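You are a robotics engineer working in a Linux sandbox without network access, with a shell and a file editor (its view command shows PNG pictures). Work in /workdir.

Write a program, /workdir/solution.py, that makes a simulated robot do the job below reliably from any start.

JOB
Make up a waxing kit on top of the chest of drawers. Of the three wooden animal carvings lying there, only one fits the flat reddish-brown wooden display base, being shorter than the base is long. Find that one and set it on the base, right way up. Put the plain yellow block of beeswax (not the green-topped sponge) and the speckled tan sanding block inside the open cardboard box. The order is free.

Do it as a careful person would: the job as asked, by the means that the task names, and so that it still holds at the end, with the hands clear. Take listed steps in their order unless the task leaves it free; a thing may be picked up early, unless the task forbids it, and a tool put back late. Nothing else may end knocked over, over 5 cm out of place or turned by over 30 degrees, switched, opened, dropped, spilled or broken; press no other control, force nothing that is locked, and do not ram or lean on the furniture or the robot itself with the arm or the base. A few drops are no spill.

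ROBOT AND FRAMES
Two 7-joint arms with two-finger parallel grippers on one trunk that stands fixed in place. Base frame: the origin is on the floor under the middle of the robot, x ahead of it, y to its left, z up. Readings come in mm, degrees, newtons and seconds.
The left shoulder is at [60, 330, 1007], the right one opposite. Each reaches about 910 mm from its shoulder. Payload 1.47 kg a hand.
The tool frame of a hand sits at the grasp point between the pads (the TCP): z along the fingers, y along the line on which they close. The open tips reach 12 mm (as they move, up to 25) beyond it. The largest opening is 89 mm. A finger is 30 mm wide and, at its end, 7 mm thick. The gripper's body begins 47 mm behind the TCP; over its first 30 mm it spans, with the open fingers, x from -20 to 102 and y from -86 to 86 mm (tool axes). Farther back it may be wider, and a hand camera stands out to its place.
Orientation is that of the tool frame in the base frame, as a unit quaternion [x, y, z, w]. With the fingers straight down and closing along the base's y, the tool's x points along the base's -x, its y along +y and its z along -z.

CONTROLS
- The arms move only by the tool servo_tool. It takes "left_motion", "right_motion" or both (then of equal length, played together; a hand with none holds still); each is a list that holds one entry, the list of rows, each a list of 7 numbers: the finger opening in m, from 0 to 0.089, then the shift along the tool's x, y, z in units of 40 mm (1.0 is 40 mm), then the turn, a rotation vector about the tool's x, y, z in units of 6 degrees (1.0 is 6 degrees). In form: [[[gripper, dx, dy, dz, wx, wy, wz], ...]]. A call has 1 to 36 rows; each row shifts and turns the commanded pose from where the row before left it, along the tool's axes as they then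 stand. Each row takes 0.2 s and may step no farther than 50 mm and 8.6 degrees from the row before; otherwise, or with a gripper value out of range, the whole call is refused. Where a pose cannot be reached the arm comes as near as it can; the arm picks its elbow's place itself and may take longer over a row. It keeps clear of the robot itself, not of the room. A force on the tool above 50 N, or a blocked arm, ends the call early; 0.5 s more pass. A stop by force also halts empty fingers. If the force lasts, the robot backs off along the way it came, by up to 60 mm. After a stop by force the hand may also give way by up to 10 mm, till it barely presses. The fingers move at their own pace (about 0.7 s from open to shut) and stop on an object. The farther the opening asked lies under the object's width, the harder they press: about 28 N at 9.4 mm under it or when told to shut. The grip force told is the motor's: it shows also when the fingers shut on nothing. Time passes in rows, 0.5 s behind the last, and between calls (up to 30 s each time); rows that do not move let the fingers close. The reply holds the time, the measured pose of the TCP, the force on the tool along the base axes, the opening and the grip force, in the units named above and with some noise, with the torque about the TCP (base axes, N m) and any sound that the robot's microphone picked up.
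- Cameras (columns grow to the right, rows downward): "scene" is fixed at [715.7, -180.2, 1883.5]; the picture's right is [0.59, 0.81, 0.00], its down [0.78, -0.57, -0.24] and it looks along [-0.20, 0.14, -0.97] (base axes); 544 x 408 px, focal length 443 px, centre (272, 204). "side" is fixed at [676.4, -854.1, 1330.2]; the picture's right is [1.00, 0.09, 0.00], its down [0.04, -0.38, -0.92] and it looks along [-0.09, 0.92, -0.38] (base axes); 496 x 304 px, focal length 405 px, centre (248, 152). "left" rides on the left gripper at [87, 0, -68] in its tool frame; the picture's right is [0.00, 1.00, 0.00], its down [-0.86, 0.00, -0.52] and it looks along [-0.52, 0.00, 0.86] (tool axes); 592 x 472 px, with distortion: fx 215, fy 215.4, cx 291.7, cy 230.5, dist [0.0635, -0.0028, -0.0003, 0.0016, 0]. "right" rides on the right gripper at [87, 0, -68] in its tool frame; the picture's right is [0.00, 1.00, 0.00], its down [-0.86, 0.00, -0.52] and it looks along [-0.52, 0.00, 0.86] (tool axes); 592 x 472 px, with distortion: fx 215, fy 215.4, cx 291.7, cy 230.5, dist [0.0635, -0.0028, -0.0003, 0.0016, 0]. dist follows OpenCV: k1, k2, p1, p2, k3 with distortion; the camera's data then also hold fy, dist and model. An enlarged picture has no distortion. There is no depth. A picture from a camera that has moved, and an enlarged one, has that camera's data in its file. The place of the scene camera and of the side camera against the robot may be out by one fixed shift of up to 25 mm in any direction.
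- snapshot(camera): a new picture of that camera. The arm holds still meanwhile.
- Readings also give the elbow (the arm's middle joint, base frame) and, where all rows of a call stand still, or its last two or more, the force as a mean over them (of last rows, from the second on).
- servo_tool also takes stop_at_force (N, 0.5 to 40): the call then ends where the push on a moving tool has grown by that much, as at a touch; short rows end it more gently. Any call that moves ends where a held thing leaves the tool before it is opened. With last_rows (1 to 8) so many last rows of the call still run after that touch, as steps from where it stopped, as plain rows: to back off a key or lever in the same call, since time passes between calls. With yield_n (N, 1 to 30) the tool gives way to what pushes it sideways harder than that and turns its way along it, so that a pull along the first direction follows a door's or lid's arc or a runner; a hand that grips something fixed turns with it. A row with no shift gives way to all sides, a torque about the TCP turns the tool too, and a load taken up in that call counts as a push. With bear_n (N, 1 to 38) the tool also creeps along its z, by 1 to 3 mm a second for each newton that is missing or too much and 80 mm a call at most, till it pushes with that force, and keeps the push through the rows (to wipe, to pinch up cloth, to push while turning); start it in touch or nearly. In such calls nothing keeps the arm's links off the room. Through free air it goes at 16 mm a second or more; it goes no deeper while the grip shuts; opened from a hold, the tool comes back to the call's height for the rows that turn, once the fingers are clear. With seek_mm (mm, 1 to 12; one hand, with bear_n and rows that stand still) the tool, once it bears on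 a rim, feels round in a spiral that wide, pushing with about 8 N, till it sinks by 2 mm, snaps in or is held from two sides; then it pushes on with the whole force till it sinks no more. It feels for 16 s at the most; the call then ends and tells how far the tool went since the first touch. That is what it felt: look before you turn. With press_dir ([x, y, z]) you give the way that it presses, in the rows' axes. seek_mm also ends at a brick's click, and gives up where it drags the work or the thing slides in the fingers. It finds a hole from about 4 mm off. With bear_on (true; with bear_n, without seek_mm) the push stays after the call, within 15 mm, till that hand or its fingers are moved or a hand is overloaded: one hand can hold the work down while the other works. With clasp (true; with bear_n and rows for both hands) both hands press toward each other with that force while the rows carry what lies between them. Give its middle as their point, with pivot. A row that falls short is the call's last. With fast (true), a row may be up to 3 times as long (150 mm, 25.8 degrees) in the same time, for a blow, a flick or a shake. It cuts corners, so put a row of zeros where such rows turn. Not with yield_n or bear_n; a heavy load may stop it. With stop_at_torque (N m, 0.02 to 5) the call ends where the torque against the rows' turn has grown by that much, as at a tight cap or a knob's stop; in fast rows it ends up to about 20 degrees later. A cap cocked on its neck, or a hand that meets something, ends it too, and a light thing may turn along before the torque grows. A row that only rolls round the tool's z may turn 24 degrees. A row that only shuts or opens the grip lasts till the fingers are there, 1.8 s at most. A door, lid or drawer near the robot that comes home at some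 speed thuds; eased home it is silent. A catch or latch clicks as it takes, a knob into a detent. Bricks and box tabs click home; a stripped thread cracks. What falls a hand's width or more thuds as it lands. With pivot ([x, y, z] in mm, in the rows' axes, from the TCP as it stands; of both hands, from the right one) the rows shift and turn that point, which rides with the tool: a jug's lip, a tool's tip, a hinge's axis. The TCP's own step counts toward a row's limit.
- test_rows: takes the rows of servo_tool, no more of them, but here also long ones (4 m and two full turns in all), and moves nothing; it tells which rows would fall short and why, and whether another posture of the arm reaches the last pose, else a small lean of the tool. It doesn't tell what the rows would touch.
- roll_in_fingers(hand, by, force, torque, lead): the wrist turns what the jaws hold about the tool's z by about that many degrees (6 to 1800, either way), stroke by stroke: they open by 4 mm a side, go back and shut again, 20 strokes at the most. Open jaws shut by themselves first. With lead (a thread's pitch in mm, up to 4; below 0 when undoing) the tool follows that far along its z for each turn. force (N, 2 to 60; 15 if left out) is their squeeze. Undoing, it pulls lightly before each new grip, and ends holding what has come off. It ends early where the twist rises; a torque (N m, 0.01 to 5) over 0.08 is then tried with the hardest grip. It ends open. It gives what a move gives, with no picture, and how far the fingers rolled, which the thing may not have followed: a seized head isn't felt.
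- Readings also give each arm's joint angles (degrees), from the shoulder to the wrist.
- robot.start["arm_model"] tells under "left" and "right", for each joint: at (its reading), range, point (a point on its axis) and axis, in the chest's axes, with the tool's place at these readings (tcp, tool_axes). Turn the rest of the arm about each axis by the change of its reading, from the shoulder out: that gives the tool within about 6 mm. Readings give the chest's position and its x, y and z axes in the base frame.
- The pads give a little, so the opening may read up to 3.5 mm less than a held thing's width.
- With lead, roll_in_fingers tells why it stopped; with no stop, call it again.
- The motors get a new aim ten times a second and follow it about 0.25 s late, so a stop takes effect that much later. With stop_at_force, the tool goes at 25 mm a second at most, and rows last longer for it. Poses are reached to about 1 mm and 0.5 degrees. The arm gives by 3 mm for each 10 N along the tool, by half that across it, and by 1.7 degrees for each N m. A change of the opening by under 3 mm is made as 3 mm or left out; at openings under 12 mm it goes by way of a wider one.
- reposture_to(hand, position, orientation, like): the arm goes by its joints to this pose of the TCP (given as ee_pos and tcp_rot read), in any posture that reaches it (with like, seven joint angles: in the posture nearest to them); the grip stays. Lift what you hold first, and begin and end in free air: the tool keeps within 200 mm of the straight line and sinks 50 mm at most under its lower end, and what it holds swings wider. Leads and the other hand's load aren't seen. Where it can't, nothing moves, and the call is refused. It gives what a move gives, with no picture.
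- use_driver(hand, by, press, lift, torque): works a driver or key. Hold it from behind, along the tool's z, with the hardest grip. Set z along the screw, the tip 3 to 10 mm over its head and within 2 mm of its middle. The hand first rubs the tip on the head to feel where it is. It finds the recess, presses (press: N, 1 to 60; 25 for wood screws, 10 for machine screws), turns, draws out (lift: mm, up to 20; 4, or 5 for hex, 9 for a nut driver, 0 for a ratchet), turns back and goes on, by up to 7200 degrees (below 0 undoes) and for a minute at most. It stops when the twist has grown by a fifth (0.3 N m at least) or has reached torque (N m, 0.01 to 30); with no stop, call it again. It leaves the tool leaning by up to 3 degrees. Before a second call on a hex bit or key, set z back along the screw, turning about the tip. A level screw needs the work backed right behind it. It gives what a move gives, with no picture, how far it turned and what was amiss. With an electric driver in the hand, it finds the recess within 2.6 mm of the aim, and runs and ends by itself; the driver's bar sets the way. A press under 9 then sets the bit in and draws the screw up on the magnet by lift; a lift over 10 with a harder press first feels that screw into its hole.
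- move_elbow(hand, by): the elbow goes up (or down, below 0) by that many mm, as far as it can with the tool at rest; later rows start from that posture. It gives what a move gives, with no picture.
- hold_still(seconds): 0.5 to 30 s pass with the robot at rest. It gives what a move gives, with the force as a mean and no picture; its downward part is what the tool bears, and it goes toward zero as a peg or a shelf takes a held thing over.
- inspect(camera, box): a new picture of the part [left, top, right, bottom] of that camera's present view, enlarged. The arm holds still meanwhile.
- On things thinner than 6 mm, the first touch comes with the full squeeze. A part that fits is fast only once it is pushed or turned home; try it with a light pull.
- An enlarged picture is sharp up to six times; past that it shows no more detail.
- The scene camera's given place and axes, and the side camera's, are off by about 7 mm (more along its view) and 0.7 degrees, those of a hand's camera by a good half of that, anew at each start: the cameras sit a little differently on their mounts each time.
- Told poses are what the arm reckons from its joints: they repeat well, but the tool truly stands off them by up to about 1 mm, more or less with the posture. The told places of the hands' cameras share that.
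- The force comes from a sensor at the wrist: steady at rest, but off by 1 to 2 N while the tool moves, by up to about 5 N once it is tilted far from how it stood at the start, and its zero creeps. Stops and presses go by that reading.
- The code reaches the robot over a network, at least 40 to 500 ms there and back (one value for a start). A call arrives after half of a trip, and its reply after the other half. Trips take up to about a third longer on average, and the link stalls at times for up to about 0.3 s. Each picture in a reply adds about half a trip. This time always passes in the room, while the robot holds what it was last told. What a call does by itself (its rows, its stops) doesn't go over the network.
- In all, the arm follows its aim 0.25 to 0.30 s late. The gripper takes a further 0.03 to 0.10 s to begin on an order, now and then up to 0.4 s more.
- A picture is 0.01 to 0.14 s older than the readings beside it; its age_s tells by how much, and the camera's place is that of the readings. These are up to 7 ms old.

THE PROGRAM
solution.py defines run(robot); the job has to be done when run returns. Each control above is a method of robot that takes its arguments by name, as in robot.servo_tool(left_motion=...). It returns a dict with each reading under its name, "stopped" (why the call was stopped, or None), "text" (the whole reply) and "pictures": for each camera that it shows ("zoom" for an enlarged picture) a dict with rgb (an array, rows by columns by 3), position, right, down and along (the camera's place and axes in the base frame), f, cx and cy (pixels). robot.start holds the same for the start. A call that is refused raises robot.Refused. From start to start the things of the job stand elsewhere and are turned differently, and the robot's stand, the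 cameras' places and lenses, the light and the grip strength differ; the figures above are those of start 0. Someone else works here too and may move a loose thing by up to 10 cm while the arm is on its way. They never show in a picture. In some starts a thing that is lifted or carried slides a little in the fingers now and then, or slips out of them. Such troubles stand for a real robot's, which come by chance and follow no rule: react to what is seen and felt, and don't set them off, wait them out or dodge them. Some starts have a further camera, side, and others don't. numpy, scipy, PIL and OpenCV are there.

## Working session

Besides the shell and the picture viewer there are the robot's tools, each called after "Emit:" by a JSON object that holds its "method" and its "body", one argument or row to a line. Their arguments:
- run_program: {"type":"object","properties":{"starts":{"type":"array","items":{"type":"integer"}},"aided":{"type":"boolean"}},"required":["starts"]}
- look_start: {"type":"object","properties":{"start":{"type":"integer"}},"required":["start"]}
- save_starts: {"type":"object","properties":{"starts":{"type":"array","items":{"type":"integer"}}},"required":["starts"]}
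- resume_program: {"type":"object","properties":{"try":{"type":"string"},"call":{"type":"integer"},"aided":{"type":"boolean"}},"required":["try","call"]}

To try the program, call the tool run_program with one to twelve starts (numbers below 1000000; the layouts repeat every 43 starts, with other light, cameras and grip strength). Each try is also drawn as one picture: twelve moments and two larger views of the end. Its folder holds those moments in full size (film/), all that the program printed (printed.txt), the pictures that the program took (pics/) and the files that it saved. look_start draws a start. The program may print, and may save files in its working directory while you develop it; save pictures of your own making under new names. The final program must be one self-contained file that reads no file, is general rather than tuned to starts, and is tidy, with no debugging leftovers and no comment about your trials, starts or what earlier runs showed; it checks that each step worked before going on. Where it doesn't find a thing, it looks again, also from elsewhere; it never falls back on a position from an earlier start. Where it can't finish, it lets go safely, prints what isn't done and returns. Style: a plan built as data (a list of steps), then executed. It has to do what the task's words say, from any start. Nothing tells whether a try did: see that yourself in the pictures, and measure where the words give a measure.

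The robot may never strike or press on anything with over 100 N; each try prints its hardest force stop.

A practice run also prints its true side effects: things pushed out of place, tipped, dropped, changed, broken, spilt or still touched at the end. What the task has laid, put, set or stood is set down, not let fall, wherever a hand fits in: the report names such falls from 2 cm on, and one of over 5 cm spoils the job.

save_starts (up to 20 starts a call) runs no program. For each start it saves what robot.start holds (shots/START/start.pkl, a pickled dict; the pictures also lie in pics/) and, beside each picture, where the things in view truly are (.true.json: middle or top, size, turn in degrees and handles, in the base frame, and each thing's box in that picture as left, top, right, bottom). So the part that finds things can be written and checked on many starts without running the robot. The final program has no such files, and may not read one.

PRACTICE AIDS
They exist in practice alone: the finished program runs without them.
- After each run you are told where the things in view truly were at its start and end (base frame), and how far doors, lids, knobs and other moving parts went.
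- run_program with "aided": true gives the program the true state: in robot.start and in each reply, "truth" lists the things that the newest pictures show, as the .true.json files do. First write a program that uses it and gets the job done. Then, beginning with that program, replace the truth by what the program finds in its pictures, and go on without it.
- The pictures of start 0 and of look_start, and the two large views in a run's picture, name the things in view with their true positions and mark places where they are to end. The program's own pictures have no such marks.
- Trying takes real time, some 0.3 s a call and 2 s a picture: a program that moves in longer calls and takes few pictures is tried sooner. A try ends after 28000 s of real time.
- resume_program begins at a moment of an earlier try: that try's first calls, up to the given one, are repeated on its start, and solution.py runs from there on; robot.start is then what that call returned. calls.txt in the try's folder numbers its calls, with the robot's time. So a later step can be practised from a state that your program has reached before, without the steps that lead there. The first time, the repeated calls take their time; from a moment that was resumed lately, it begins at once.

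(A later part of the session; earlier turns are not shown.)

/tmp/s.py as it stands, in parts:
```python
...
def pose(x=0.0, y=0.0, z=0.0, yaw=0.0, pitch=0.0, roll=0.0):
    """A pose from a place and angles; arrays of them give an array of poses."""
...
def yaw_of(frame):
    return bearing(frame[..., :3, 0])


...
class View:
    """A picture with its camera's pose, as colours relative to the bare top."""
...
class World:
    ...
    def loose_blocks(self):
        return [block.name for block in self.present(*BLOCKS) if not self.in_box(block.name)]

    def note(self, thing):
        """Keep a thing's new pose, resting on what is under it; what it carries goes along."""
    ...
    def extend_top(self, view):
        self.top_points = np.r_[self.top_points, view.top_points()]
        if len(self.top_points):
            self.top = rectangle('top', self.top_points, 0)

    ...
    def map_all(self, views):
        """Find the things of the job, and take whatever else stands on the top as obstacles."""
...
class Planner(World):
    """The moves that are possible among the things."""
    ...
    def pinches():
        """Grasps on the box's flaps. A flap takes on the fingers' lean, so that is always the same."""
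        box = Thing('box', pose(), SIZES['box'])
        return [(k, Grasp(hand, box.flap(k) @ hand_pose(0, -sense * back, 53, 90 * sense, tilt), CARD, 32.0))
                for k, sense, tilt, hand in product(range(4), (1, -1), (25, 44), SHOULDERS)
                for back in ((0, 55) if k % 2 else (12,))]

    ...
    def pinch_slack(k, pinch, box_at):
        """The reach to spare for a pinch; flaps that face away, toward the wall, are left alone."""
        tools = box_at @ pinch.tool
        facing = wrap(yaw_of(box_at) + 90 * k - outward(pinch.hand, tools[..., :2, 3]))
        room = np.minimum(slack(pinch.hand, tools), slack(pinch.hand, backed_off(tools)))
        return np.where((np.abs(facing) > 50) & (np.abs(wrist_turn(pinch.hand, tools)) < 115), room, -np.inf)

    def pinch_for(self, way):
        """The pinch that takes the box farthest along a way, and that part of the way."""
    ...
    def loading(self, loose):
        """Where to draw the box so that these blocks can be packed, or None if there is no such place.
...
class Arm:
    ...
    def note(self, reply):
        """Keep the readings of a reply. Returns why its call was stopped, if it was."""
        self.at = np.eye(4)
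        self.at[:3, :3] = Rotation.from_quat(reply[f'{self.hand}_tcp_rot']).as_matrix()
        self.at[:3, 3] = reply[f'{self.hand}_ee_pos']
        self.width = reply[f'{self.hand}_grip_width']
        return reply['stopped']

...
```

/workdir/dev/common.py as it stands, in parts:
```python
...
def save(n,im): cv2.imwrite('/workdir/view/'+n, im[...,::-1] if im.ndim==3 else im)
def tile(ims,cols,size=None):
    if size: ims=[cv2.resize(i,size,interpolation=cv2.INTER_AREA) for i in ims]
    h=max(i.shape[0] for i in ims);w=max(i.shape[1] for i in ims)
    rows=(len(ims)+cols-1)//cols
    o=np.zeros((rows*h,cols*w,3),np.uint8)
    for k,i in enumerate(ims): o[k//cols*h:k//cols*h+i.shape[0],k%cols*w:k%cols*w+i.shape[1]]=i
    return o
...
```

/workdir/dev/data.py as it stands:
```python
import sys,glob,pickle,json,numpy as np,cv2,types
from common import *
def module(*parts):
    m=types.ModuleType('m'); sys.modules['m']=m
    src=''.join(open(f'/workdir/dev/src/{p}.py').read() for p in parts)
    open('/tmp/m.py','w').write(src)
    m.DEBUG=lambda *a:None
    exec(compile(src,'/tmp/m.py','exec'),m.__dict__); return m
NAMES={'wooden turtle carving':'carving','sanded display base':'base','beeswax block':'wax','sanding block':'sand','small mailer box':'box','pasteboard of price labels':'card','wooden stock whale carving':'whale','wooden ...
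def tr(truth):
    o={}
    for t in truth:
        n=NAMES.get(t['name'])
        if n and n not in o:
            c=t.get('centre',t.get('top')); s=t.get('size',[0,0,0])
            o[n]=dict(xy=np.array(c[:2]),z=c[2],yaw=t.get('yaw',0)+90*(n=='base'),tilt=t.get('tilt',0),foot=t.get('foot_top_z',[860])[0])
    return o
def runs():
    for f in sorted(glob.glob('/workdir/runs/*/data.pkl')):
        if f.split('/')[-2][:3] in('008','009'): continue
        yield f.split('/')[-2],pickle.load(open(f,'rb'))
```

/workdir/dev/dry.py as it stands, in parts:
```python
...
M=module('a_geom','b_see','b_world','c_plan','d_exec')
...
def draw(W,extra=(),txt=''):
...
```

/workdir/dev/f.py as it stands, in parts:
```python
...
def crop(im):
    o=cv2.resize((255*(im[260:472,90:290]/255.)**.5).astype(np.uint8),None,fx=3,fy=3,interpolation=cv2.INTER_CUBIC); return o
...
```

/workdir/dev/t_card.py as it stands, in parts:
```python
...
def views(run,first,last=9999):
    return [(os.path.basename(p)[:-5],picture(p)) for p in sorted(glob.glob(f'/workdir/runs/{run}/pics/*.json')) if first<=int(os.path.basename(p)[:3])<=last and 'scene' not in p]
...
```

Emit:
{"method": "run_program", "body": {
  "starts": [5590,5720,5850,5981,6111,6241,6371,6501,6631,6761,6892,7022]
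}}

```text
start 5590: the program ran to its end; ended at 299 s after 151 calls; force stops 0; side effects: none; picture: runs/032_start5590/film.png
truly, at the start (base frame, mm): wooden turtle carving middle [541.0, 139.0, 872.0], turned -35.0 degrees; sanded display base middle [700.0, 126.0, 870.0], turned 31.0 degrees; beeswax block middle [618.0, -212.0, 872.0], turned -72.0 degrees; small mailer box top [854.0, -121.0, 863.0], turned 124.0 degrees; sanding block middle [658.0, -303.0, 875.0], turned 2.0 degrees; turtle price label middle [572.0, -62.0, 861.0], turned -90.0 degrees; whale price label middle [604.0, -62.0, 861.0], turned -90.0 degrees; dolphin price label middle [572.0, -112.0, 861.0], turned -90.0 degrees; pasteboard of price labels middle [588.0, -87.0, 861.0], turned 0.0 degrees
truly, at the end (base frame, mm): wooden turtle carving middle [700.0, 129.0, 892.0], turned -60.0 degrees; sanded display base middle [700.0, 126.0, 870.0], turned 31.0 degrees; beeswax block middle [823.0, -73.0, 876.0], turned -104.0 degrees; small mailer box top [849.0, -122.0, 863.0], turned 123.0 degrees; sanding block middle [873.0, -155.0, 879.0], turned 84.0 degrees
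truly, parts that move: small mailer box second short flap turns from 0 (shut) to 110 (open) degrees: 102 at the start, 100.8 to 102 on the way, 101.1 at the end; small mailer box back long flap turns from 0 (shut) to 110 (open) degrees: 100 at the start, 100 to 100.1 on the way, 100.1 at the end; small mailer box front long flap turns from 0 (shut) to 110 (open) degrees: 104 at the start, 104 to 105.5 on the way, 105.5 at the end; small mailer box first short flap turns from 0 (shut) to 110 (open) degrees: 98 at the start, 98 to 98 on the way, 98 at the end; top chest drawer slides from 0 (shut) to 393 (open) mm: 0 at the start, 0 to 0 on the way, 0 at the end
The waxing kit is made up.

start 5720: the program ran to its end; ended at 602 s after 280 calls; force stops 0; side effects: none; picture: runs/032_start5720/film.png
truly, at the start (base frame, mm): wooden turtle carving middle [575.0, 112.0, 872.0], turned 178.0 degrees; sanded display base middle [761.0, 145.0, 870.0], turned 33.0 degrees; beeswax block middle [541.0, -374.0, 872.0], turned 106.0 degrees; small mailer box top [832.0, -142.0, 863.0], turned -27.0 degrees; sanding block middle [762.0, -335.0, 875.0], turned 106.0 degrees; turtle price label middle [572.0, -48.0, 861.0], turned -90.0 degrees; whale price label middle [604.0, -48.0, 861.0], turned -90.0 degrees; pasteboard of price labels middle [588.0, -73.0, 861.0], turned 0.0 degrees; dolphin price label middle [572.0, -98.0, 861.0], turned -90.0 degrees; shark price label middle [604.0, -98.0, 861.0], turned -90.0 degrees; small mailer box first short flap middle [730.0, -90.0, 969.0], turned to 98.0 degrees (shut 0.0, open 110.0)
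truly, at the end (base frame, mm): wooden turtle carving middle [764.0, 143.0, 892.0], turned 123.0 degrees; sanded display base middle [761.0, 145.0, 870.0], turned 33.0 degrees; beeswax block middle [885.0, -171.0, 876.0], turned 107.0 degrees; small mailer box top [834.0, -142.0, 863.0], turned -26.0 degrees; sanding block middle [836.0, -303.0, 875.0], turned 110.0 degrees
truly, parts that move: small mailer box first short flap turns from 0 (shut) to 110 (open) degrees: 98 at the start, 98 to 98 on the way, 98 at the end; small mailer box back long flap turns from 0 (shut) to 110 (open) degrees: 100 at the start, 100 to 100.1 on the way, 100.1 at the end; small mailer box front long flap turns from 0 (shut) to 110 (open) degrees: 104 at the start, 101 to 104 on the way, 101 at the end; small mailer box second short flap turns from 0 (shut) to 110 (open) degrees: 102 at the start, 102 to 102.1 on the way, 102.1 at the end; top chest drawer slides from 0 (shut) to 393 (open) mm: 0 at the start, 0 to 0 on the way, 0 at the end; second chest drawer slides from 0 (shut) to 393 (open) mm: 0 at the start, 0 to 0 on the way, 0 at the end
Trying to put the sanding block in the box: the sanding block is not where it was.
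Trying to put the sanding block in the box: no hand can take the sanding block and reach into the box with it.
Trying to put the sanding block in the box: no hand can take the sanding block and reach into the box with it.
Trying to put the sanding block in the box: no hand can take the sanding block and reach into the box with it.
Trying to put the sanding block in the box: no hand can take the sanding block and reach into the box with it.
Trying to put the sanding block in the box: no hand can take the sanding block and reach into the box with it.
Trying to put the sanding block in the box: no hand can take the sanding block and reach into the box with it.
Trying to put the sanding block in the box: no hand can take the sanding block and reach into the box with it.
Trying to put the sanding block in the box: no hand can take the sanding block and reach into the box with it.
Trying to put the sanding block in the box: no hand can take the sanding block and reach into the box with it.
Trying to put the sanding block in the box: no hand can take the sanding block and reach into the box with it.
Trying to put the sanding block in the box: no hand can take the sanding block and reach into the box with it.
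Trying to put the sanding block in the box: no hand can take the sanding block and reach into the box with it.
Trying to put the sanding block in the box: no hand can take the sanding block and reach into the box with it.
Trying to put the sanding block in the box: no hand can take the sanding block and reach into the box with it.
Trying to put the sanding block in the box: no hand can take the sanding block and reach into the box with it.
Trying to put the sanding block in the box: no hand can take the sanding block and reach into the box with it.
Trying to put the sanding block in the box: no hand can take the sanding block and reach into the box with it.
Trying to put the sanding block in the box: no hand can take the sanding block and reach into the box with it.
Trying to put the sanding block in the box: no hand can take the sanding block and reach into the box with it.
Not done: put the sanding block in the box.

start 5850: the program ran to its end; ended at 340 s after 185 calls; force stops 0; side effects: none; picture: runs/032_start5850/film.png
truly, at the start (base frame, mm): wooden turtle carving middle [565.0, 30.0, 872.0], turned -105.0 degrees; sanded display base middle [730.0, 115.0, 870.0], turned 0.0 degrees; beeswax block middle [559.0, -241.0, 872.0], turned 126.0 degrees; small mailer box top [850.0, -325.0, 863.0], turned 24.0 degrees; sanding block middle [666.0, -211.0, 875.0], turned 87.0 degrees; dolphin price label middle [572.0, -150.0, 861.0], turned -90.0 degrees; turtle price label middle [572.0, -100.0, 861.0], turned -90.0 degrees; pasteboard of price labels middle [588.0, -125.0, 861.0], turned 0.0 degrees; shark price label middle [604.0, -150.0, 861.0], turned -90.0 degrees; whale price label middle [604.0, -100.0, 861.0],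 turned -90.0 degrees; wooden stock whale carving middle [630.0, 265.0, 879.0], turned 0.0 degrees
truly, at the end (base frame, mm): wooden turtle carving middle [731.0, 117.0, 892.0], turned -91.0 degrees; sanded display base middle [730.0, 115.0, 870.0], turned 0.0 degrees; beeswax block middle [906.0, -303.0, 876.0], turned 156.0 degrees; small mailer box top [851.0, -325.0, 863.0], turned 23.0 degrees; sanding block middle [815.0, -341.0, 879.0], turned -16.0 degrees
truly, parts that move: small mailer box back long flap turns from 0 (shut) to 110 (open) degrees: 100 at the start, 100 to 101.6 on the way, 101 at the end; small mailer box first short flap turns from 0 (shut) to 110 (open) degrees: 98 at the start, 98 to 98.1 on the way, 98.1 at the end; small mailer box front long flap turns from 0 (shut) to 110 (open) degrees: 104 at the start, 104 to 104.1 on the way, 104.1 at the end; top chest drawer slides from 0 (shut) to 393 (open) mm: 0 at the start, 0 to 0 on the way, 0 at the end; small mailer box second short flap turns from 0 (shut) to 110 (open) degrees: 102 at the start, 102 to 102.1 on the way, 102.1 at the end
Trying to put the sanding block in the box: the sanding block is not where it was.
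Trying to put the sanding block in the box: the sanding block slipped out of the fingers.
The waxing kit is made up.

start 5981: the program ran to its end; ended at 346 s after 159 calls; force stops 0; side effects: none; picture: runs/032_start5981/film.png
truly, at the start (base frame, mm): wooden turtle carving middle [581.0, 87.0, 872.0], turned -82.0 degrees; sanded display base middle [792.0, 205.0, 870.0], turned -22.0 degrees; beeswax block middle [689.0, 19.0, 872.0], turned 84.0 degrees; small mailer box top [793.0, -184.0, 863.0], turned -79.0 degrees; sanding block middle [564.0, -337.0, 875.0], turned -63.0 degrees; dolphin price label middle [572.0, -64.0, 861.0], turned -90.0 degrees; pasteboard of price labels middle [588.0, -39.0, 861.0], turned 0.0 degrees; shark price label middle [604.0, -64.0, 861.0], turned -90.0 degrees; turtle price label middle [572.0, -14.0, 861.0], turned -90.0 degrees; small mailer box front long flap middle [722.0, -198.0, 973.0], turned to 104.0 degrees (shut 0.0, open 110.0); whale price label middle [604.0, -14.0, 861.0], turned -90.0 degrees
truly, at the end (base frame, mm): wooden turtle carving middle [790.0, 202.0, 892.0], turned 51.0 degrees; sanded display base middle [792.0, 205.0, 870.0], turned -22.0 degrees; beeswax block middle [805.0, -238.0, 876.0], turned -33.0 degrees; small mailer box top [791.0, -182.0, 863.0], turned -80.0 degrees; sanding block middle [785.0, -143.0, 879.0], turned -40.0 degrees
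truly, parts that move: small mailer box front long flap turns from 0 (shut) to 110 (open) degrees: 104 at the start, 104 to 104.1 on the way, 104.1 at the end; small mailer box first short flap turns from 0 (shut) to 110 (open) degrees: 98 at the start, 98 to 101.1 on the way, 100.5 at the end; small mailer box second short flap turns from 0 (shut) to 110 (open) degrees: 102 at the start, 102 to 102 on the way, 102 at the end; small mailer box back long flap turns from 0 (shut) to 110 (open) degrees: 100 at the start, 100 to 100.1 on the way, 100.1 at the end; top chest drawer slides from 0 (shut) to 393 (open) mm: 0 at the start, 0 to 0 on the way, 0 at the end; second chest drawer slides from 0 (shut) to 393 (open) mm: 0 at the start, 0 to 0 on the way, 0 at the end
Trying to set the carving that fits on the display base: the short carving slipped out of the fingers.
The waxing kit is made up.

start 6111: the program ran to its end; ended at 295 s after 163 calls; force stops 0; side effects: none; picture: runs/032_start6111/film.png
truly, at the start (base frame, mm): wooden turtle carving middle [555.0, 176.0, 872.0], turned -156.0 degrees; sanded display base middle [697.0, 145.0, 870.0], turned -104.0 degrees; beeswax block middle [607.0, -203.0, 872.0], turned -92.0 degrees; small mailer box top [882.0, -60.0, 863.0], turned 76.0 degrees; sanding block middle [714.0, -327.0, 875.0], turned -24.0 degrees; turtle price label middle [572.0, -60.0, 861.0], turned -90.0 degrees
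truly, at the end (base frame, mm): wooden turtle carving middle [700.0, 145.0, 892.0], turned 166.0 degrees; sanded display base middle [697.0, 145.0, 870.0], turned -104.0 degrees; beeswax block middle [899.0, -4.0, 876.0], turned -151.0 degrees; small mailer box top [881.0, -61.0, 863.0], turned 76.0 degrees; sanding block middle [872.0, -100.0, 879.0], turned 36.0 degrees
truly, parts that move: small mailer box back long flap turns from 0 (shut) to 110 (open) degrees: 100 at the start, 100 to 100.1 on the way, 100.1 at the end; small mailer box first short flap turns from 0 (shut) to 110 (open) degrees: 98 at the start, 98 to 101.5 on the way, 100.6 at the end; small mailer box second short flap turns from 0 (shut) to 110 (open) degrees: 102 at the start, 102 to 102.6 on the way, 102.6 at the end; small mailer box front long flap turns from 0 (shut) to 110 (open) degrees: 104 at the start, 104 to 104.2 on the way, 104.2 at the end; top chest drawer slides from 0 (shut) to 393 (open) mm: 0 at the start, 0 to 0 on the way, 0 at the end; second chest drawer slides from 0 (shut) to 393 (open) mm: 0 at the start, 0 to 0 on the way, 0 at the end
Trying to set the carving that fits on the display base: the short carving is not where it was.
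The waxing kit is made up.

start 6241: the program ran to its end; ended at 1899 s after 882 calls; force stops 0; side effects: none; picture: runs/032_start6241/film.png
truly, at the start (base frame, mm): wooden turtle carving middle [596.0, 137.0, 872.0], turned -127.0 degrees; sanded display base middle [812.0, 108.0, 870.0], turned 53.0 degrees; beeswax block middle [832.0, -294.0, 872.0], turned -81.0 degrees; small mailer box top [827.0, -81.0, 863.0], turned -157.0 degrees; sanding block middle [719.0, -286.0, 875.0], turned 32.0 degrees
truly, at the end (base frame, mm): wooden turtle carving middle [815.0, 105.0, 892.0], turned 148.0 degrees; sanded display base middle [812.0, 108.0, 870.0], turned 53.0 degrees; beeswax block middle [619.0, 182.0, 872.0], turned -93.0 degrees; small mailer box top [826.0, -81.0, 863.0], turned -157.0 degrees; sanding block middle [666.0, 133.0, 888.0], turned 70.0 degrees
truly, parts that move: small mailer box second short flap turns from 0 (shut) to 110 (open) degrees: 102 at the start, 102 to 102.1 on the way, 102.1 at the end; small mailer box front long flap turns from 0 (shut) to 110 (open) degrees: 104 at the start, 100.6 to 104 on the way, 100.6 at the end; small mailer box back long flap turns from 0 (shut) to 110 (open) degrees: 100 at the start, 100 to 100.2 on the way, 100.2 at the end; small mailer box first short flap turns from 0 (shut) to 110 (open) degrees: 98 at the start, 98 to 98.1 on the way, 98.1 at the end; top chest drawer slides from 0 (shut) to 393 (open) mm: 0 at the start, 0 to 0 on the way, 0 at the end
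n where it was.
Trying to put the beeswax in the box: the sanding block is not to be seen where it was.
Trying to put the beeswax in the box: the sanding block is not to be seen where it was.
Trying to put the beeswax in the box: the sanding block is not to be seen where it was.
Trying to put the beeswax in the box: the sanding block is not to be seen where it was.
Trying to put the beeswax in the box: the fingers closed to 71 mm on the sanding block.
Trying to put the beeswax in the box: the sanding block is not to be seen where it was.
Trying to put the sanding block in the box: the sanding block is not to be seen where it was.
Trying to put the sanding block in the box: the sanding block is not to be seen where it was.
Trying to put the sanding block in the box: the sanding block is not to be seen where it was.
Trying to put the sanding block in the box: the sanding block is not to be seen where it was.
Trying to put the sanding block in the box: the sanding block is not to be seen where it was.
Trying to put the sanding block in the box: the sanding block is not to be seen where it was.
Trying to put the sanding block in the box: the sanding block is not to be seen where it was.
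Trying to put the sanding block in the box: the sanding block is not to be seen where it was.
Trying to put the sanding block in the box: the sanding block is not to be seen where it was.
Trying to put the sanding block in the box: the sanding block is not to be seen where it was.
Trying to put the beeswax in the box: the sanding block is not to be seen where it was.
Trying to put the beeswax in the box: the sanding block is not to be seen where it was.
Trying to put the beeswax in the box: the sanding block is not to be seen where it was.
Trying to put the beeswax in the box: the sanding block is not to be seen where it was.
Trying to put the beeswax in the box: the sanding block is not to be seen where it was.
Trying to put the beeswax in the box: the sanding block is not to be seen where it was.
Trying to put the beeswax in the box: the sanding block is not to be seen where it was.
Trying to put the beeswax in the box: the sanding block is not to be seen where it was.
Trying to put the beeswax in the box: the sanding block is not to be seen where it was.
Trying to put the beeswax in the box: the sanding block is not to be seen where it was.
The sanding block slipped from the hand and lies where it fell.
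Not done: put the sanding block in the box; put the beeswax in the box.

start 6371: the program ran to its end; ended at 301 s after 137 calls; force stops 0; side effects: none; picture: runs/032_start6371/film.png
truly, at the start (base frame, mm): wooden turtle carving middle [545.0, 48.0, 872.0], turned -104.0 degrees; sanded display base middle [727.0, 162.0, 870.0], turned -21.0 degrees; beeswax block middle [526.0, -333.0, 872.0], turned 108.0 degrees; small mailer box top [802.0, -55.0, 863.0], turned 30.0 degrees; sanding block middle [547.0, -185.0, 875.0], turned -10.0 degrees; dolphin price label middle [572.0, -96.0, 861.0], turned -90.0 degrees; turtle price label middle [572.0, -46.0, 861.0], turned -90.0 degrees; pasteboard of price labels middle [588.0, -71.0, 861.0], turned 0.0 degrees; small mailer box first short flap middle [703.0, -113.0, 969.0], turned to 98.0 degrees (shut 0.0, open 110.0); shark price label middle [604.0, -96.0, 861.0], turned -90.0 degrees; whale price label middle [604.0, -46.0, 861.0], turned -90.0 degrees
truly, at the end (base frame, mm): wooden turtle carving middle [726.0, 161.0, 892.0], turned 63.0 degrees; sanded display base middle [727.0, 162.0, 870.0], turned -21.0 degrees; beeswax block middle [856.0, -33.0, 876.0], turned 163.0 degrees; small mailer box top [802.0, -55.0, 863.0], turned 30.0 degrees; sanding block middle [770.0, -78.0, 879.0], turned -10.0 degrees
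truly, parts that move: small mailer box first short flap turns from 0 (shut) to 110 (open) degrees: 98 at the start, 98 to 98.1 on the way, 98.1 at the end; small mailer box back long flap turns from 0 (shut) to 110 (open) degrees: 100 at the start, 100 to 101.4 on the way, 101.4 at the end; small mailer box front long flap turns from 0 (shut) to 110 (open) degrees: 104 at the start, 104 to 104.1 on the way, 104.1 at the end; small mailer box second short flap turns from 0 (shut) to 110 (open) degrees: 102 at the start, 102 to 102.1 on the way, 102.1 at the end; top chest drawer slides from 0 (shut) to 393 (open) mm: 0 at the start, 0 to 0 on the way, 0 at the end
The waxing kit is made up.

start 6501: the program ran to its end; ended at 373 s after 203 calls; force stops 0; side effects: none; picture: runs/032_start6501/film.png
truly, at the start (base frame, mm): wooden turtle carving middle [642.0, 125.0, 872.0], turned 60.0 degrees; sanded display base middle [785.0, 172.0, 870.0], turned 79.0 degrees; beeswax block middle [712.0, -102.0, 872.0], turned -169.0 degrees; small mailer box top [878.0, -67.0, 863.0], turned 119.0 degrees; sanding block middle [594.0, -257.0, 875.0], turned -121.0 degrees; turtle price label middle [622.0, 17.0, 861.0], turned -90.0 degrees; dolphin price label middle [622.0, -33.0, 861.0], turned -90.0 degrees; pasteboard of price labels middle [638.0, -8.0, 861.0], turned 0.0 degrees; whale price label middle [654.0, 17.0, 861.0], turned -90.0 degrees; shark price label middle [654.0, -33.0, 861.0], turned -90.0 degrees
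truly, at the end (base frame, mm): wooden turtle carving middle [784.0, 172.0, 892.0], turned -12.0 degrees; sanded display base middle [785.0, 172.0, 870.0], turned 79.0 degrees; beeswax block middle [904.0, -117.0, 876.0], turned 165.0 degrees; small mailer box top [873.0, -68.0, 863.0], turned 118.0 degrees; sanding block middle [857.0, -32.0, 879.0], turned 158.0 degrees
truly, parts that move: small mailer box second short flap turns from 0 (shut) to 110 (open) degrees: 102 at the start, 100.9 to 102 on the way, 101.1 at the end; small mailer box back long flap turns from 0 (shut) to 110 (open) degrees: 100 at the start, 100 to 100.1 on the way, 100.1 at the end; small mailer box front long flap turns from 0 (shut) to 110 (open) degrees: 104 at the start, 104 to 104.1 on the way, 104.1 at the end; small mailer box first short flap turns from 0 (shut) to 110 (open) degrees: 98 at the start, 98 to 98 on the way, 98 at the end; top chest drawer slides from 0 (shut) to 393 (open) mm: 0 at the start, 0 to 0 on the way, 0 at the end; second chest drawer slides from 0 (shut) to 393 (open) mm: 0 at the start, 0 to 0 on the way, 0 at the end
Trying to set the carving that fits on the display base: the short carving slipped out of the fingers.
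Trying to set the carving that fits on the display base: the short carving slipped out of the fingers.
The waxing kit is made up.

start 6631: the program ran to its end; ended at 441 s after 225 calls; force stops 0; side effects: none; picture: runs/032_start6631/film.png
truly, at the start (base frame, mm): wooden turtle carving middle [637.0, 81.0, 872.0], turned -148.0 degrees; sanded display base middle [793.0, 81.0, 870.0], turned 125.0 degrees; beeswax block middle [814.0, -304.0, 872.0], turned 99.0 degrees; small mailer box top [849.0, -124.0, 863.0], turned -78.0 degrees; sanding block middle [651.0, -365.0, 875.0], turned 180.0 degrees; dolphin price label middle [622.0, -148.0, 861.0], turned -90.0 degrees; turtle price label middle [622.0, -98.0, 861.0], turned -90.0 degrees; pasteboard of price labels middle [638.0, -123.0, 861.0], turned 0.0 degrees; shark price label middle [654.0, -148.0, 861.0], turned -90.0 degrees
truly, at the end (base frame, mm): wooden turtle carving middle [798.0, 82.0, 892.0], turned -157.0 degrees; sanded display base middle [793.0, 81.0, 870.0], turned 125.0 degrees; beeswax block middle [841.0, -66.0, 876.0], turned 56.0 degrees; small mailer box top [850.0, -124.0, 863.0], turned -78.0 degrees; sanding block middle [860.0, -161.0, 879.0], turned -117.0 degrees
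truly, parts that move: small mailer box front long flap turns from 0 (shut) to 110 (open) degrees: 104 at the start, 104 to 104.1 on the way, 104.1 at the end; small mailer box first short flap turns from 0 (shut) to 110 (open) degrees: 98 at the start, 98 to 99.7 on the way, 99.7 at the end; small mailer box back long flap turns from 0 (shut) to 110 (open) degrees: 100 at the start, 100 to 100.4 on the way, 100.4 at the end; small mailer box second short flap turns from 0 (shut) to 110 (open) degrees: 102 at the start, 100.7 to 102 on the way, 100.7 at the end; top chest drawer slides from 0 (shut) to 393 (open) mm: 0 at the start, 0 to 0 on the way, 0 at the end
Trying to put the sanding block in the box: the beeswax slipped out of the fingers.
Trying to put the sanding block in the box: the beeswax slipped out of the fingers.
The waxing kit is made up.

start 6761: the program ran to its end; ended at 862 s after 556 calls; force stops 0; side effects: none; picture: runs/032_start6761/film.png
truly, at the start (base frame, mm): wooden turtle carving middle [784.0, 2.0, 872.0], turned 93.0 degrees; sanded display base middle [780.0, 179.0, 870.0], turned 0.0 degrees; beeswax block middle [695.0, -174.0, 872.0], turned 172.0 degrees; small mailer box top [942.0, 124.0, 863.0], turned 103.0 degrees; sanding block middle [876.0, -303.0, 875.0], turned 171.0 degrees; turtle price label middle [622.0, -36.0, 861.0], turned -90.0 degrees; pasteboard of price labels middle [638.0, -61.0, 861.0], turned 0.0 degrees; whale price label middle [654.0, -36.0, 861.0], turned -90.0 degrees; dolphin price label middle [622.0, -86.0, 861.0], turned -90.0 degrees
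truly, at the end (base frame, mm): wooden turtle carving middle [779.0, 174.0, 892.0], turned 90.0 degrees; sanded display base middle [778.0, 179.0, 870.0], turned 0.0 degrees; beeswax block middle [627.0, 163.0, 872.0], turned -154.0 degrees; small mailer box top [942.0, 124.0, 863.0], turned 104.0 degrees; sanding block middle [658.0, 66.0, 875.0], turned -147.0 degrees
truly, parts that move: small mailer box back long flap turns from 0 (shut) to 110 (open) degrees: 100 at the start, 100 to 100.1 on the way, 100.1 at the end; small mailer box second short flap turns from 0 (shut) to 110 (open) degrees: 102 at the start, 100.6 to 102 on the way, 100.9 at the end; small mailer box first short flap turns from 0 (shut) to 110 (open) degrees: 98 at the start, 98 to 98.1 on the way, 98.1 at the end; small mailer box front long flap turns from 0 (shut) to 110 (open) degrees: 104 at the start, 104 to 104.1 on the way, 104.1 at the end; top chest drawer slides from 0 (shut) to 393 (open) mm: 0 at the start, 0 to 0 on the way, 0 at the end
box can be reached.
Trying to put the sanding block in the box: no flap of the box can be reached.
Trying to put the sanding block in the box: no flap of the box can be reached.
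Trying to put the beeswax in the box: no flap of the box can be reached.
Trying to put the beeswax in the box: no flap of the box can be reached.
Trying to put the beeswax in the box: no flap of the box can be reached.
Trying to put the beeswax in the box: no flap of the box can be reached.
Trying to put the beeswax in the box: no flap of the box can be reached.
Trying to put the beeswax in the box: no flap of the box can be reached.
Trying to put the beeswax in the box: no flap of the box can be reached.
Trying to put the beeswax in the box: no flap of the box can be reached.
Trying to put the beeswax in the box: no flap of the box can be reached.
Trying to put the beeswax in the box: no flap of the box can be reached.
Trying to put the sanding block in the box: no flap of the box can be reached.
Trying to put the sanding block in the box: no flap of the box can be reached.
Trying to put the sanding block in the box: no flap of the box can be reached.
Trying to put the sanding block in the box: no flap of the box can be reached.
Trying to put the sanding block in the box: no flap of the box can be reached.
Trying to put the sanding block in the box: no flap of the box can be reached.
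Trying to put the sanding block in the box: no flap of the box can be reached.
Trying to put the sanding block in the box: no flap of the box can be reached.
Trying to put the sanding block in the box: no flap of the box can be reached.
Trying to put the sanding block in the box: no flap of the box can be reached.
Trying to put the beeswax in the box: no flap of the box can be reached.
Trying to put the beeswax in the box: no flap of the box can be reached.
Trying to put the beeswax in the box: no flap of the box can be reached.
Trying to put the beeswax in the box: no flap of the box can be reached.
Trying to put the beeswax in the box: no flap of the box can be reached.
Trying to put the beeswax in the box: no flap of the box can be reached.
Trying to put the beeswax in the box: no flap of the box can be reached.
Trying to put the beeswax in the box: no flap of the box can be reached.
Trying to put the beeswax in the box: no flap of the box can be reached.
Trying to put the beeswax in the box: no flap of the box can be reached.
Not done: put the sanding block in the box; put the beeswax in the box.

start 6892: the program ran to its end; ended at 269 s after 136 calls; force stops 0; side effects: none; picture: runs/032_start6892/film.png
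truly, at the start (base frame, mm): wooden turtle carving middle [566.0, 101.0, 872.0], turned 65.0 degrees; sanded display base middle [782.0, 115.0, 870.0], turned 69.0 degrees; beeswax block middle [629.0, -246.0, 872.0], turned 4.0 degrees; small mailer box top [858.0, -165.0, 863.0], turned -179.0 degrees; sanding block middle [800.0, -376.0, 875.0], turned -28.0 degrees; dolphin price label middle [572.0, -161.0, 861.0], turned -90.0 degrees; turtle price label middle [572.0, -111.0, 861.0], turned -90.0 degrees; pasteboard of price labels middle [588.0, -136.0, 861.0], turned 0.0 degrees; shark price label middle [604.0, -161.0, 861.0], turned -90.0 degrees; whale price label middle [604.0, -111.0, 861.0], turned -90.0 degrees; wooden stock whale carving middle [630.0, 254.0, 879.0], turned 0.0 degrees
truly, at the end (base frame, mm): wooden turtle carving middle [780.0, 116.0, 892.0], turned -22.0 degrees; sanded display base middle [782.0, 115.0, 870.0], turned 69.0 degrees; beeswax block middle [913.0, -152.0, 876.0], turned 49.0 degrees; small mailer box top [857.0, -161.0, 863.0], turned -179.0 degrees; sanding block middle [817.0, -159.0, 879.0], turned 41.0 degrees
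truly, parts that move: small mailer box second short flap turns from 0 (shut) to 110 (open) degrees: 102 at the start, 102 to 102.1 on the way, 102.1 at the end; small mailer box front long flap turns from 0 (shut) to 110 (open) degrees: 104 at the start, 104 to 104.9 on the way, 104.9 at the end; small mailer box back long flap turns from 0 (shut) to 110 (open) degrees: 100 at the start, 100 to 102.2 on the way, 102.2 at the end; top chest drawer slides from 0 (shut) to 393 (open) mm: 0 at the start, 0 to 0 on the way, 0 at the end; small mailer box first short flap turns from 0 (shut) to 110 (open) degrees: 98 at the start, 98 to 98.6 on the way, 98.6 at the end
The waxing kit is made up.

start 7022: the program ran to its end; ended at 362 s after 170 calls; force stops 0; side effects: none; picture: runs/032_start7022/film.png
truly, at the start (base frame, mm): wooden turtle carving middle [588.0, 123.0, 872.0], turned -153.0 degrees; sanded display base middle [745.0, 137.0, 870.0], turned 57.0 degrees; beeswax block middle [574.0, -236.0, 872.0], turned 41.0 degrees; small mailer box top [819.0, -85.0, 863.0], turned -22.0 degrees; sanding block middle [751.0, -368.0, 875.0], turned 80.0 degrees; turtle price label middle [572.0, -53.0, 861.0], turned -90.0 degrees; dolphin price label middle [572.0, -103.0, 861.0], turned -90.0 degrees; small mailer box first short flap middle [713.0, -42.0, 969.0], turned to 98.0 degrees (shut 0.0, open 110.0); whale price label middle [604.0, -53.0, 861.0], turned -90.0 degrees; pasteboard of price labels middle [588.0, -78.0, 861.0], turned 0.0 degrees; shark price label middle [604.0, -103.0, 861.0], turned -90.0 degrees
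truly, at the end (base frame, mm): wooden turtle carving middle [749.0, 136.0, 892.0], turned 147.0 degrees; sanded display base middle [745.0, 137.0, 870.0], turned 57.0 degrees; beeswax block middle [873.0, -107.0, 876.0], turned 24.0 degrees; small mailer box top [817.0, -88.0, 863.0], turned -23.0 degrees; sanding block middle [780.0, -71.0, 879.0], turned 17.0 degrees
truly, parts that move: small mailer box first short flap turns from 0 (shut) to 110 (open) degrees: 98 at the start, 98 to 101.5 on the way, 101.3 at the end; small mailer box back long flap turns from 0 (shut) to 110 (open) degrees: 100 at the start, 100 to 100.8 on the way, 100.8 at the end; small mailer box front long flap turns from 0 (shut) to 110 (open) degrees: 104 at the start, 104 to 104.1 on the way, 104.1 at the end; small mailer box second short flap turns from 0 (shut) to 110 (open) degrees: 102 at the start, 102 to 102.1 on the way, 102.1 at the end; top chest drawer slides from 0 (shut) to 393 (open) mm: 0 at the start, 0 to 0 on the way, 0 at the end
The waxing kit is made up.
```

```bash
cd /workdir; for s in 5720 6241 6761; do echo == $s; uniq -c runs/032_start$s/printed.txt | cut -c1-150 | head -12; done; python - <<'EOF'
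from PIL import Image
o=Image.new('RGB',(1280,1200))
for i,s in enumerate((5720,6241,6761)):
    im=Image.open(f'runs/032_start{s}/film.png'); o.paste(im.crop((0,im.height-400,1280,im.height)),(0,400*i))
o.save('view/g.png')
EOF
```

```text
== 5720
      1 Trying to put the sanding block in the box: the sanding block is not where it was.
     19 Trying to put the sanding block in the box: no hand can take the sanding block and reach into the box with it.
      1 Not done: put the sanding block in the box.
== 6241
      1 Trying to set the carving that fits on the display base: the short carving slipped out of the fingers.
      1 Trying to set the carving that fits on the display base: the fingers closed to 0 mm on the short carving.
      1 Trying to put the sanding block in the box: the beeswax slipped out of the fingers.
      1 Trying to put the sanding block in the box: the sanding block slipped out of the fingers.
      1 Trying to put the sanding block in the box: the fingers closed to 69 mm on the sanding block.
      6 Trying to put the sanding block in the box: the fingers closed to 70 mm on the sanding block.
      1 Trying to put the sanding block in the box: the fingers closed to 71 mm on the sanding block.
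      2 Trying to put the beeswax in the box: the fingers closed to 70 mm on the sanding block.
      6 Trying to put the beeswax in the box: the sanding block is not to be seen where it was.
      1 Trying to put the beeswax in the box: the fingers closed to 71 mm on the sanding block.
      1 Trying to put the beeswax in the box: the sanding block is not to be seen where it was.
     10 Trying to put the sanding block in the box: the sanding block is not to be seen where it was.
== 6761
     10 Trying to put the sanding block in the box: no flap of the box can be reached.
     10 Trying to put the beeswax in the box: no flap of the box can be reached.
     10 Trying to put the sanding block in the box: no flap of the box can be reached.
     10 Trying to put the beeswax in the box: no flap of the box can be reached.
      1 Not done: put the sanding block in the box; put the beeswax in the box.
```

View /workdir/view/g.png

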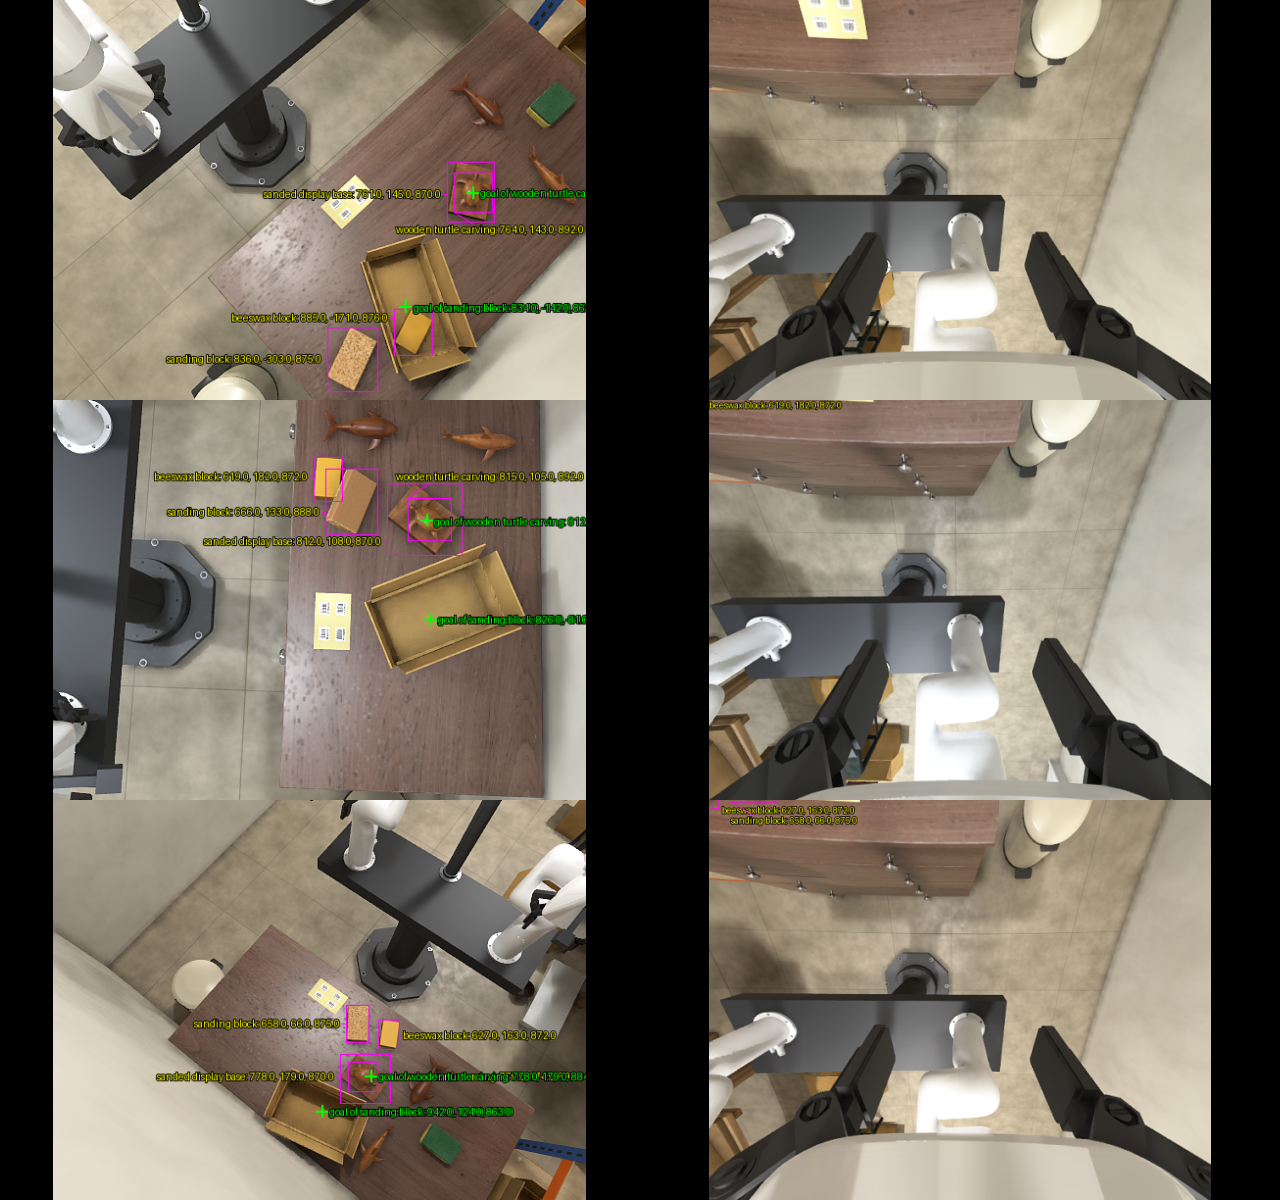

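```bash
cd /workdir/dev; cat dry.py; cat t_card.py | head -24
```

```text
from data import *
import time,io,contextlib,multiprocessing as mp
M=module('a_geom','b_see','b_world','c_plan','d_exec')
def layout(i):
    T=truth(i); T.update({k:v for k,v in (truth(i+43) if i+43<60 else {}).items() if k not in T}); t=tr(T.values())
    if 'card' in t: card=M.pose(*t['card']['xy'],860,t['card']['yaw'])
    elif not any('price label' in k for k in T):
        v=M.View(load(i)['pictures']['scene']); pl=np.c_[tuple(M.grid(np.arange(550,700,4),np.arange(-300,100,4)))]
        f=max((v.refine(g,v.seen) for g in v.search(M.Thing('labels',M.pose(),M.SIZES['labels']),pl,v.seen)),key=lambda f:f[1])[0]
        card=M.pose(588 if f.xy[0]<605 else 638,f.xy[1],860)
    else:
        off={'dolphin':(-16,-25),'turtle':(-16,25),'shark':(16,-25),'whale':(16,25)}
        n=next(n for n in off if n+' price label' in T); l=T[n+' price label']; card=M.pose(*l['centre'][:2],860,l['yaw']+90)@M.pose(-off[n][0],-off[n][1])
    th={n:M.Thing(n,M.pose(*o['xy'],860,o['yaw']),M.SIZES[n],doubt=2.) for n,o in t.items() if n in M.SIZES}
    th['labels']=M.Thing('labels',card@M.pose(yaw=90),M.SIZES['labels'],doubt=2.)
    th['carving']=M.Thing('carving',M.pose(*t['carving']['xy'],860,t['carving']['yaw'])@M.pose(2.5),(80,79,24),waist=46.,grip_at=-6.,doubt=2.)
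    for k,(x,y,a,s) in enumerate(((42,390,0,(158,90,48)),(275,370,0,(160,80,48)),(160,510,90,(120,80,48)))): th[k]=M.Thing('obstacle',card@M.pose(x,y,0,a),s)
    tops=[]
    if abs(M.yaw_of(card))<5: tops=[M.Thing('top',M.pose(card[0,3]+161,y,860,90),(1006,503,0)) for y in(134,84,34,-16,-66)]
    else: tops=[M.Thing('top',card@M.pose(161,y,0,90),(1006,503,0)) for y in(230,200,170,140,110,80,50)]
    for top in tops:
        if all(top.holds(x,15) for x in th.values()) and top.holds(th['box'],60): break
    return top,th
class FakeArm(M.Arm):
    def __init__(s,job,hand): s.job,s.hand,s.order,s.load,s.parked,s.width=job,hand,M.OPEN,None,False,M.OPEN; s.at=M.hand_pose(350,150*(1 if hand=='left' else -1),1200,0,0)
    def move(s,tools,step=30,turn=6,touch=None,within=8):
        if M.slack(s.hand,np.array(tools)).min()<-8: raise M.Trouble('out of reach')
        s.parked=False; path=[s.at]
        for t in tools: path+=list(M.between(path[-1],t,10,4))
        j=s.job; sl=M.slack(s.hand,np.array(path)).min(); j.slack=min(j.slack,sl)
        skip=[s.load.name] if s.load else []
        W=j.world.without(*skip,j.target); c=M.clearance(M.apply(np.array(path),M.hand_points(round(s.load.grasp.width if s.load else s.order))),W.solids())
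        if c<j.clear[0]: j.clear=(c,j.ctx)
        s.at=path[-1]; return False
    def grip(s,o): s.order=min(o,M.OPEN); s.width=s.order or s.job.expect; return s.width
    def swing_to(s,t): s.at=t; s.parked=False; s.width=s.order=M.OPEN
class Dry(M.Job):
    def __init__(s,i,seed):
        s.arms={h:FakeArm(s,h) for h in M.SHOULDERS}; s.world=M.Planner(*layout(i)); s.home=None; s.mounting_tries=0; s.slack=1e9; s.clear=(1e9,''); s.log=[]; s.target=None; s.ctx=''
        s.rng=np.random.default_rng([i,seed]); s.todo={n for n in('carving','wax','sand') if seed and s.rng.random()<.6}
    def survey(s): pass
    def observe(s,arm,*names):
        W=s.world; n=names[0]
        if n in s.todo and arm.at[2,3]<1060:
            s.todo.discard(n); t=W[n]
            for _ in range(100):
                a=s.rng.uniform(0,6.3); r=s.rng.uniform(40,100); at=M.pose(*(t.xy+r*np.array([np.cos(a),np.sin(a)])),860,M.yaw_of(t.at)+s.rng.uniform(-25,25))
                if W.overhang(t,at).max()<0 and all(M.gap(at,t.size,o.at,o.size)>(20 if o.name=='box' else 8) for o in W.others(n)): W.things[n]=M.replace(t,at=at); s.log.append('~'+n); break
        for m in names:
            if m in W.things: W.things[m]=M.replace(W[m],doubt=2.)
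        return True
    def take(s,name,grasp):
        s.expect=grasp.width; s.target=name; s.ctx=name; a=super().take(name,grasp)
        s.log.append(f'{name}:{grasp.hand[0]}'); return a
    def shift(s,*a): s.log.append('shift'); super().shift(*a)
    def slide_box(s,way): a=s.world['box'].xy; super().slide_box(way); s.log.append('%d'%np.linalg.norm(a-s.world['box'].xy))
def one(a):
    i,seed=a; t0=time.time(); j=Dry(i,seed); M.Job=lambda r:j; o=io.StringIO()
    with contextlib.redirect_stdout(o): M.run(None)
    L=o.getvalue().strip().split('\n'); tro={l.split(': ')[-1] for l in L[:-1] if 'not where' not in l}
    W=j.world; turn=round(abs(float(M.wrap(M.yaw_of(W['carving'].at)-M.yaw_of(W['base'].at),180))))
    return ('Not' in L[-1] or bool(tro) or j.slack<0 or j.clear[0]<-3), f"{i}/{seed} {'FAIL' if 'Not' in L[-1] else 'ok'} {' '.join(j.log)} t{turn} sl{j.slack:.0f} cl{j.clear[0]:.0f}{j.clear[1]} {time.time()-t0:.0f}s {tro or ''}"
if __name__=='__main__':
    jobs=[(i,s) for s in eval(sys.argv[2]) for i in eval(sys.argv[1])]; n=0
    with mp.Pool(2) as p:
        for bad,l in p.imap(one,jobs):
            n+='FAIL' in l
            if bad or len(sys.argv)<4: print(l,flush=True)
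    print(n,'failed of',len(jobs))
def draw(W,extra=(),txt=''):
    im=np.full((520,700,3),255,np.uint8); f=lambda P:np.c_[350-(P[:,1]-W.top.xy[1])*.55,260-(P[:,0]-W.top.xy[0]+50)*.55].astype(np.int32)
    for h,s in M.SHOULDERS.items():
        for r in(600,700,800): cv2.circle(im,tuple(f(s[None])[0].tolist()),int(r*.55),(220,220,220))
    for t,c in [(W.top,(0,0,0))]+[(t,{'wax':(220,180,0),'sand':(200,0,200),'box':(120,80,0),'base':(200,0,0),'carving':(0,150,0)}.get(t.name,(120,120,120))) for t in W.others()]+[(t,(0,0,255)) for t in extra]:
        cv2.polylines(im,[f(M.apply(t.at,t.outline()))],True,c,2 if c!=(0,0,255) else 1)
        if t.name=='carving': cv2.polylines(im,[f(M.apply(t.at,[(0,0,0),(50,0,0)]))],True,c,2)
    return label(im,txt)
from rp import *
import json,os
from PIL import Image
def picture(p):
    j=json.load(open(p)); j={k:(np.array(v) if isinstance(v,list) else v) for k,v in j.items()}; j['rgb']=np.array(Image.open(p[:-5]+'.png').convert('RGB')); return j
def views(run,first,last=9999):
    return [(os.path.basename(p)[:-5],picture(p)) for p in sorted(glob.glob(f'/workdir/runs/{run}/pics/*.json')) if first<=int(os.path.basename(p)[:3])<=last and 'scene' not in p]
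if __name__=='__main__':
    wax=M.Thing('wax',M.pose(569,-112,861,70),M.SIZES['wax']); ims=[]
    for n,p in views('022_start217',95,270):
        v=M.View(p); u=v.pixels(wax.at[:3,3]+(0,0,12))
        if not(40<u[0]<550 and 40<u[1]<400) or v.doubt(wax)>3.5: continue
        f,s=v.refine(wax,v.seen); face=v.smooth[v.cover([M.apply(wax.at,wax.rims(-8)[1])])]
        print(n,'doubt %.1f score %.2f col %.1f'%(v.doubt(wax),s,v.colour_fits(f,v.seen)),np.round(M.apart(f.at,wax.at),1),np.median(face,0).round(2))
        if n[:3] in('098','139','158') or v.doubt(wax)<1.3:
            c=lambda im:im[max(0,int(u[1])-110):int(u[1])+110,max(0,int(u[0])-130):int(u[0])+130]
            g=lambda a,k:np.dstack([np.clip(128+k*a,0,255).astype(np.uint8)]*3)
            ims+=[cv2.resize(c(x),(260,220)) for x in(M.undistorted(p)[0].astype(np.uint8),g(v.colour[...,0],300),g(v.colour[...,1],150),g(v.colour[...,2],100))]
    save('g.png',tile(ims[:16],4))
```

```bash
cd /workdir/dev; cat > rebuild.py <<'EOF'
from t_card import *
def rebuild(run,last):
    V=[(n,M.View(p)) for n,p in views(run,1,last)]; W=M.Planner()
    for n,v in V[:3]: W.extend_top(v)
    W.map_all([v for n,v in V[:3]])
    return W,V
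EOF
python - <<'EOF'
from rebuild import *
import dry
W,V=rebuild('032_start6761',40)
print({k:(np.round(t.xy),round(M.yaw_of(t.at)),np.round(t.size[:2])) for k,t in W.things.items()},np.round(W.top.xy),np.round(W.top.size))
W.note(M.replace(W['carving'],at=M.pose(779,174,860,90)))
W.note(M.replace(W['wax'],at=M.pose(627,163,860,-154))); W.note(M.replace(W['sand'],at=M.pose(658,66,860,-147)))
W.note(M.replace(W['box'],at=M.pose(942,124,860,104)))
pickle.dump((W.top.__dict__,{k:t.__dict__ for k,t in W.things.items()}),open('/tmp/w6761.pkl','wb'))
rng=np.random.default_rng(0); ims=[]
for k in range(6):
    W.note(M.replace(W['box'],at=M.pose(942+rng.normal(0,2),124+rng.normal(0,2),860,104+rng.normal(0,.7))))
    L=W.loading(W.loose_blocks()); way=L[0]
    print(np.round(W['box'].xy),len(way),np.round(way[-1][:2,3]),round(M.yaw_of(way[-1])),len(L[1]))
    for kk,p in W.pinches():
        r=W.pinch_slack(kk,p,way)
        if r[:3].max()>0 and k<3: print('   ',kk,p.hand,np.round(r[:8]))
    try: print('  ->',len(W.pinch_for(way)[1]))
    except M.Trouble as t: print('  ->',t)
    ims.append(dry.draw(W,[M.replace(W['box'],at=a) for a in way[::3]]))
save('g.png',tile(ims[:2],2))
EOF
```

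```text
{'box': (array([945., 121.]), 104, array([216, 126])), 'labels': (array([639., -66.]), 89, array([110,  70])), 'wax': (array([ 696., -179.]), 170, array([80, 50])), 'base': (array([779., 172.]), 90, array([120,  85])), 'sand': (array([ 874., -309.]), 171, array([110,  62])), 'carving': (array([784.,  -1.]), 92, array([78., 72.])), 0: (array([681., 320.]), 12, array([150.,  86.])), 1: (array([797., 446.]), 89, array([107.,  86.])), 3: (array([918., 303.]), 22, array([143.,  77.])), 8: (array([618., 611.]), 5, array([38., 26.])), 9: (array([759., 613.]), 1, array([170.,  37.]))} [796. 131.] [1023.  500.    0.]
[942. 124.] 25 [ 762. -164.] 68 0
    0 left [ 21.  19.  15.  25.  23.  14.   2. -26.]
  -> 6
[942. 123.] 25 [ 762. -165.] 68 0
    0 left [ 21.  19.  14.  24.  16.   3. -25. -27.]
  -> 5
[945. 126.] 27 [ 765. -186.] 68 0
    0 left [18. 16. 14. 24. 19. 17. 15. 24.]
  -> 9
[939. 123.] 25 [ 759. -165.] 68 0
  -> 7
[937. 124.] 26 [ 757. -176.] 67 0
  -> 7
[941. 123.] 25 [ 761. -165.] 68 0
  -> 6
```

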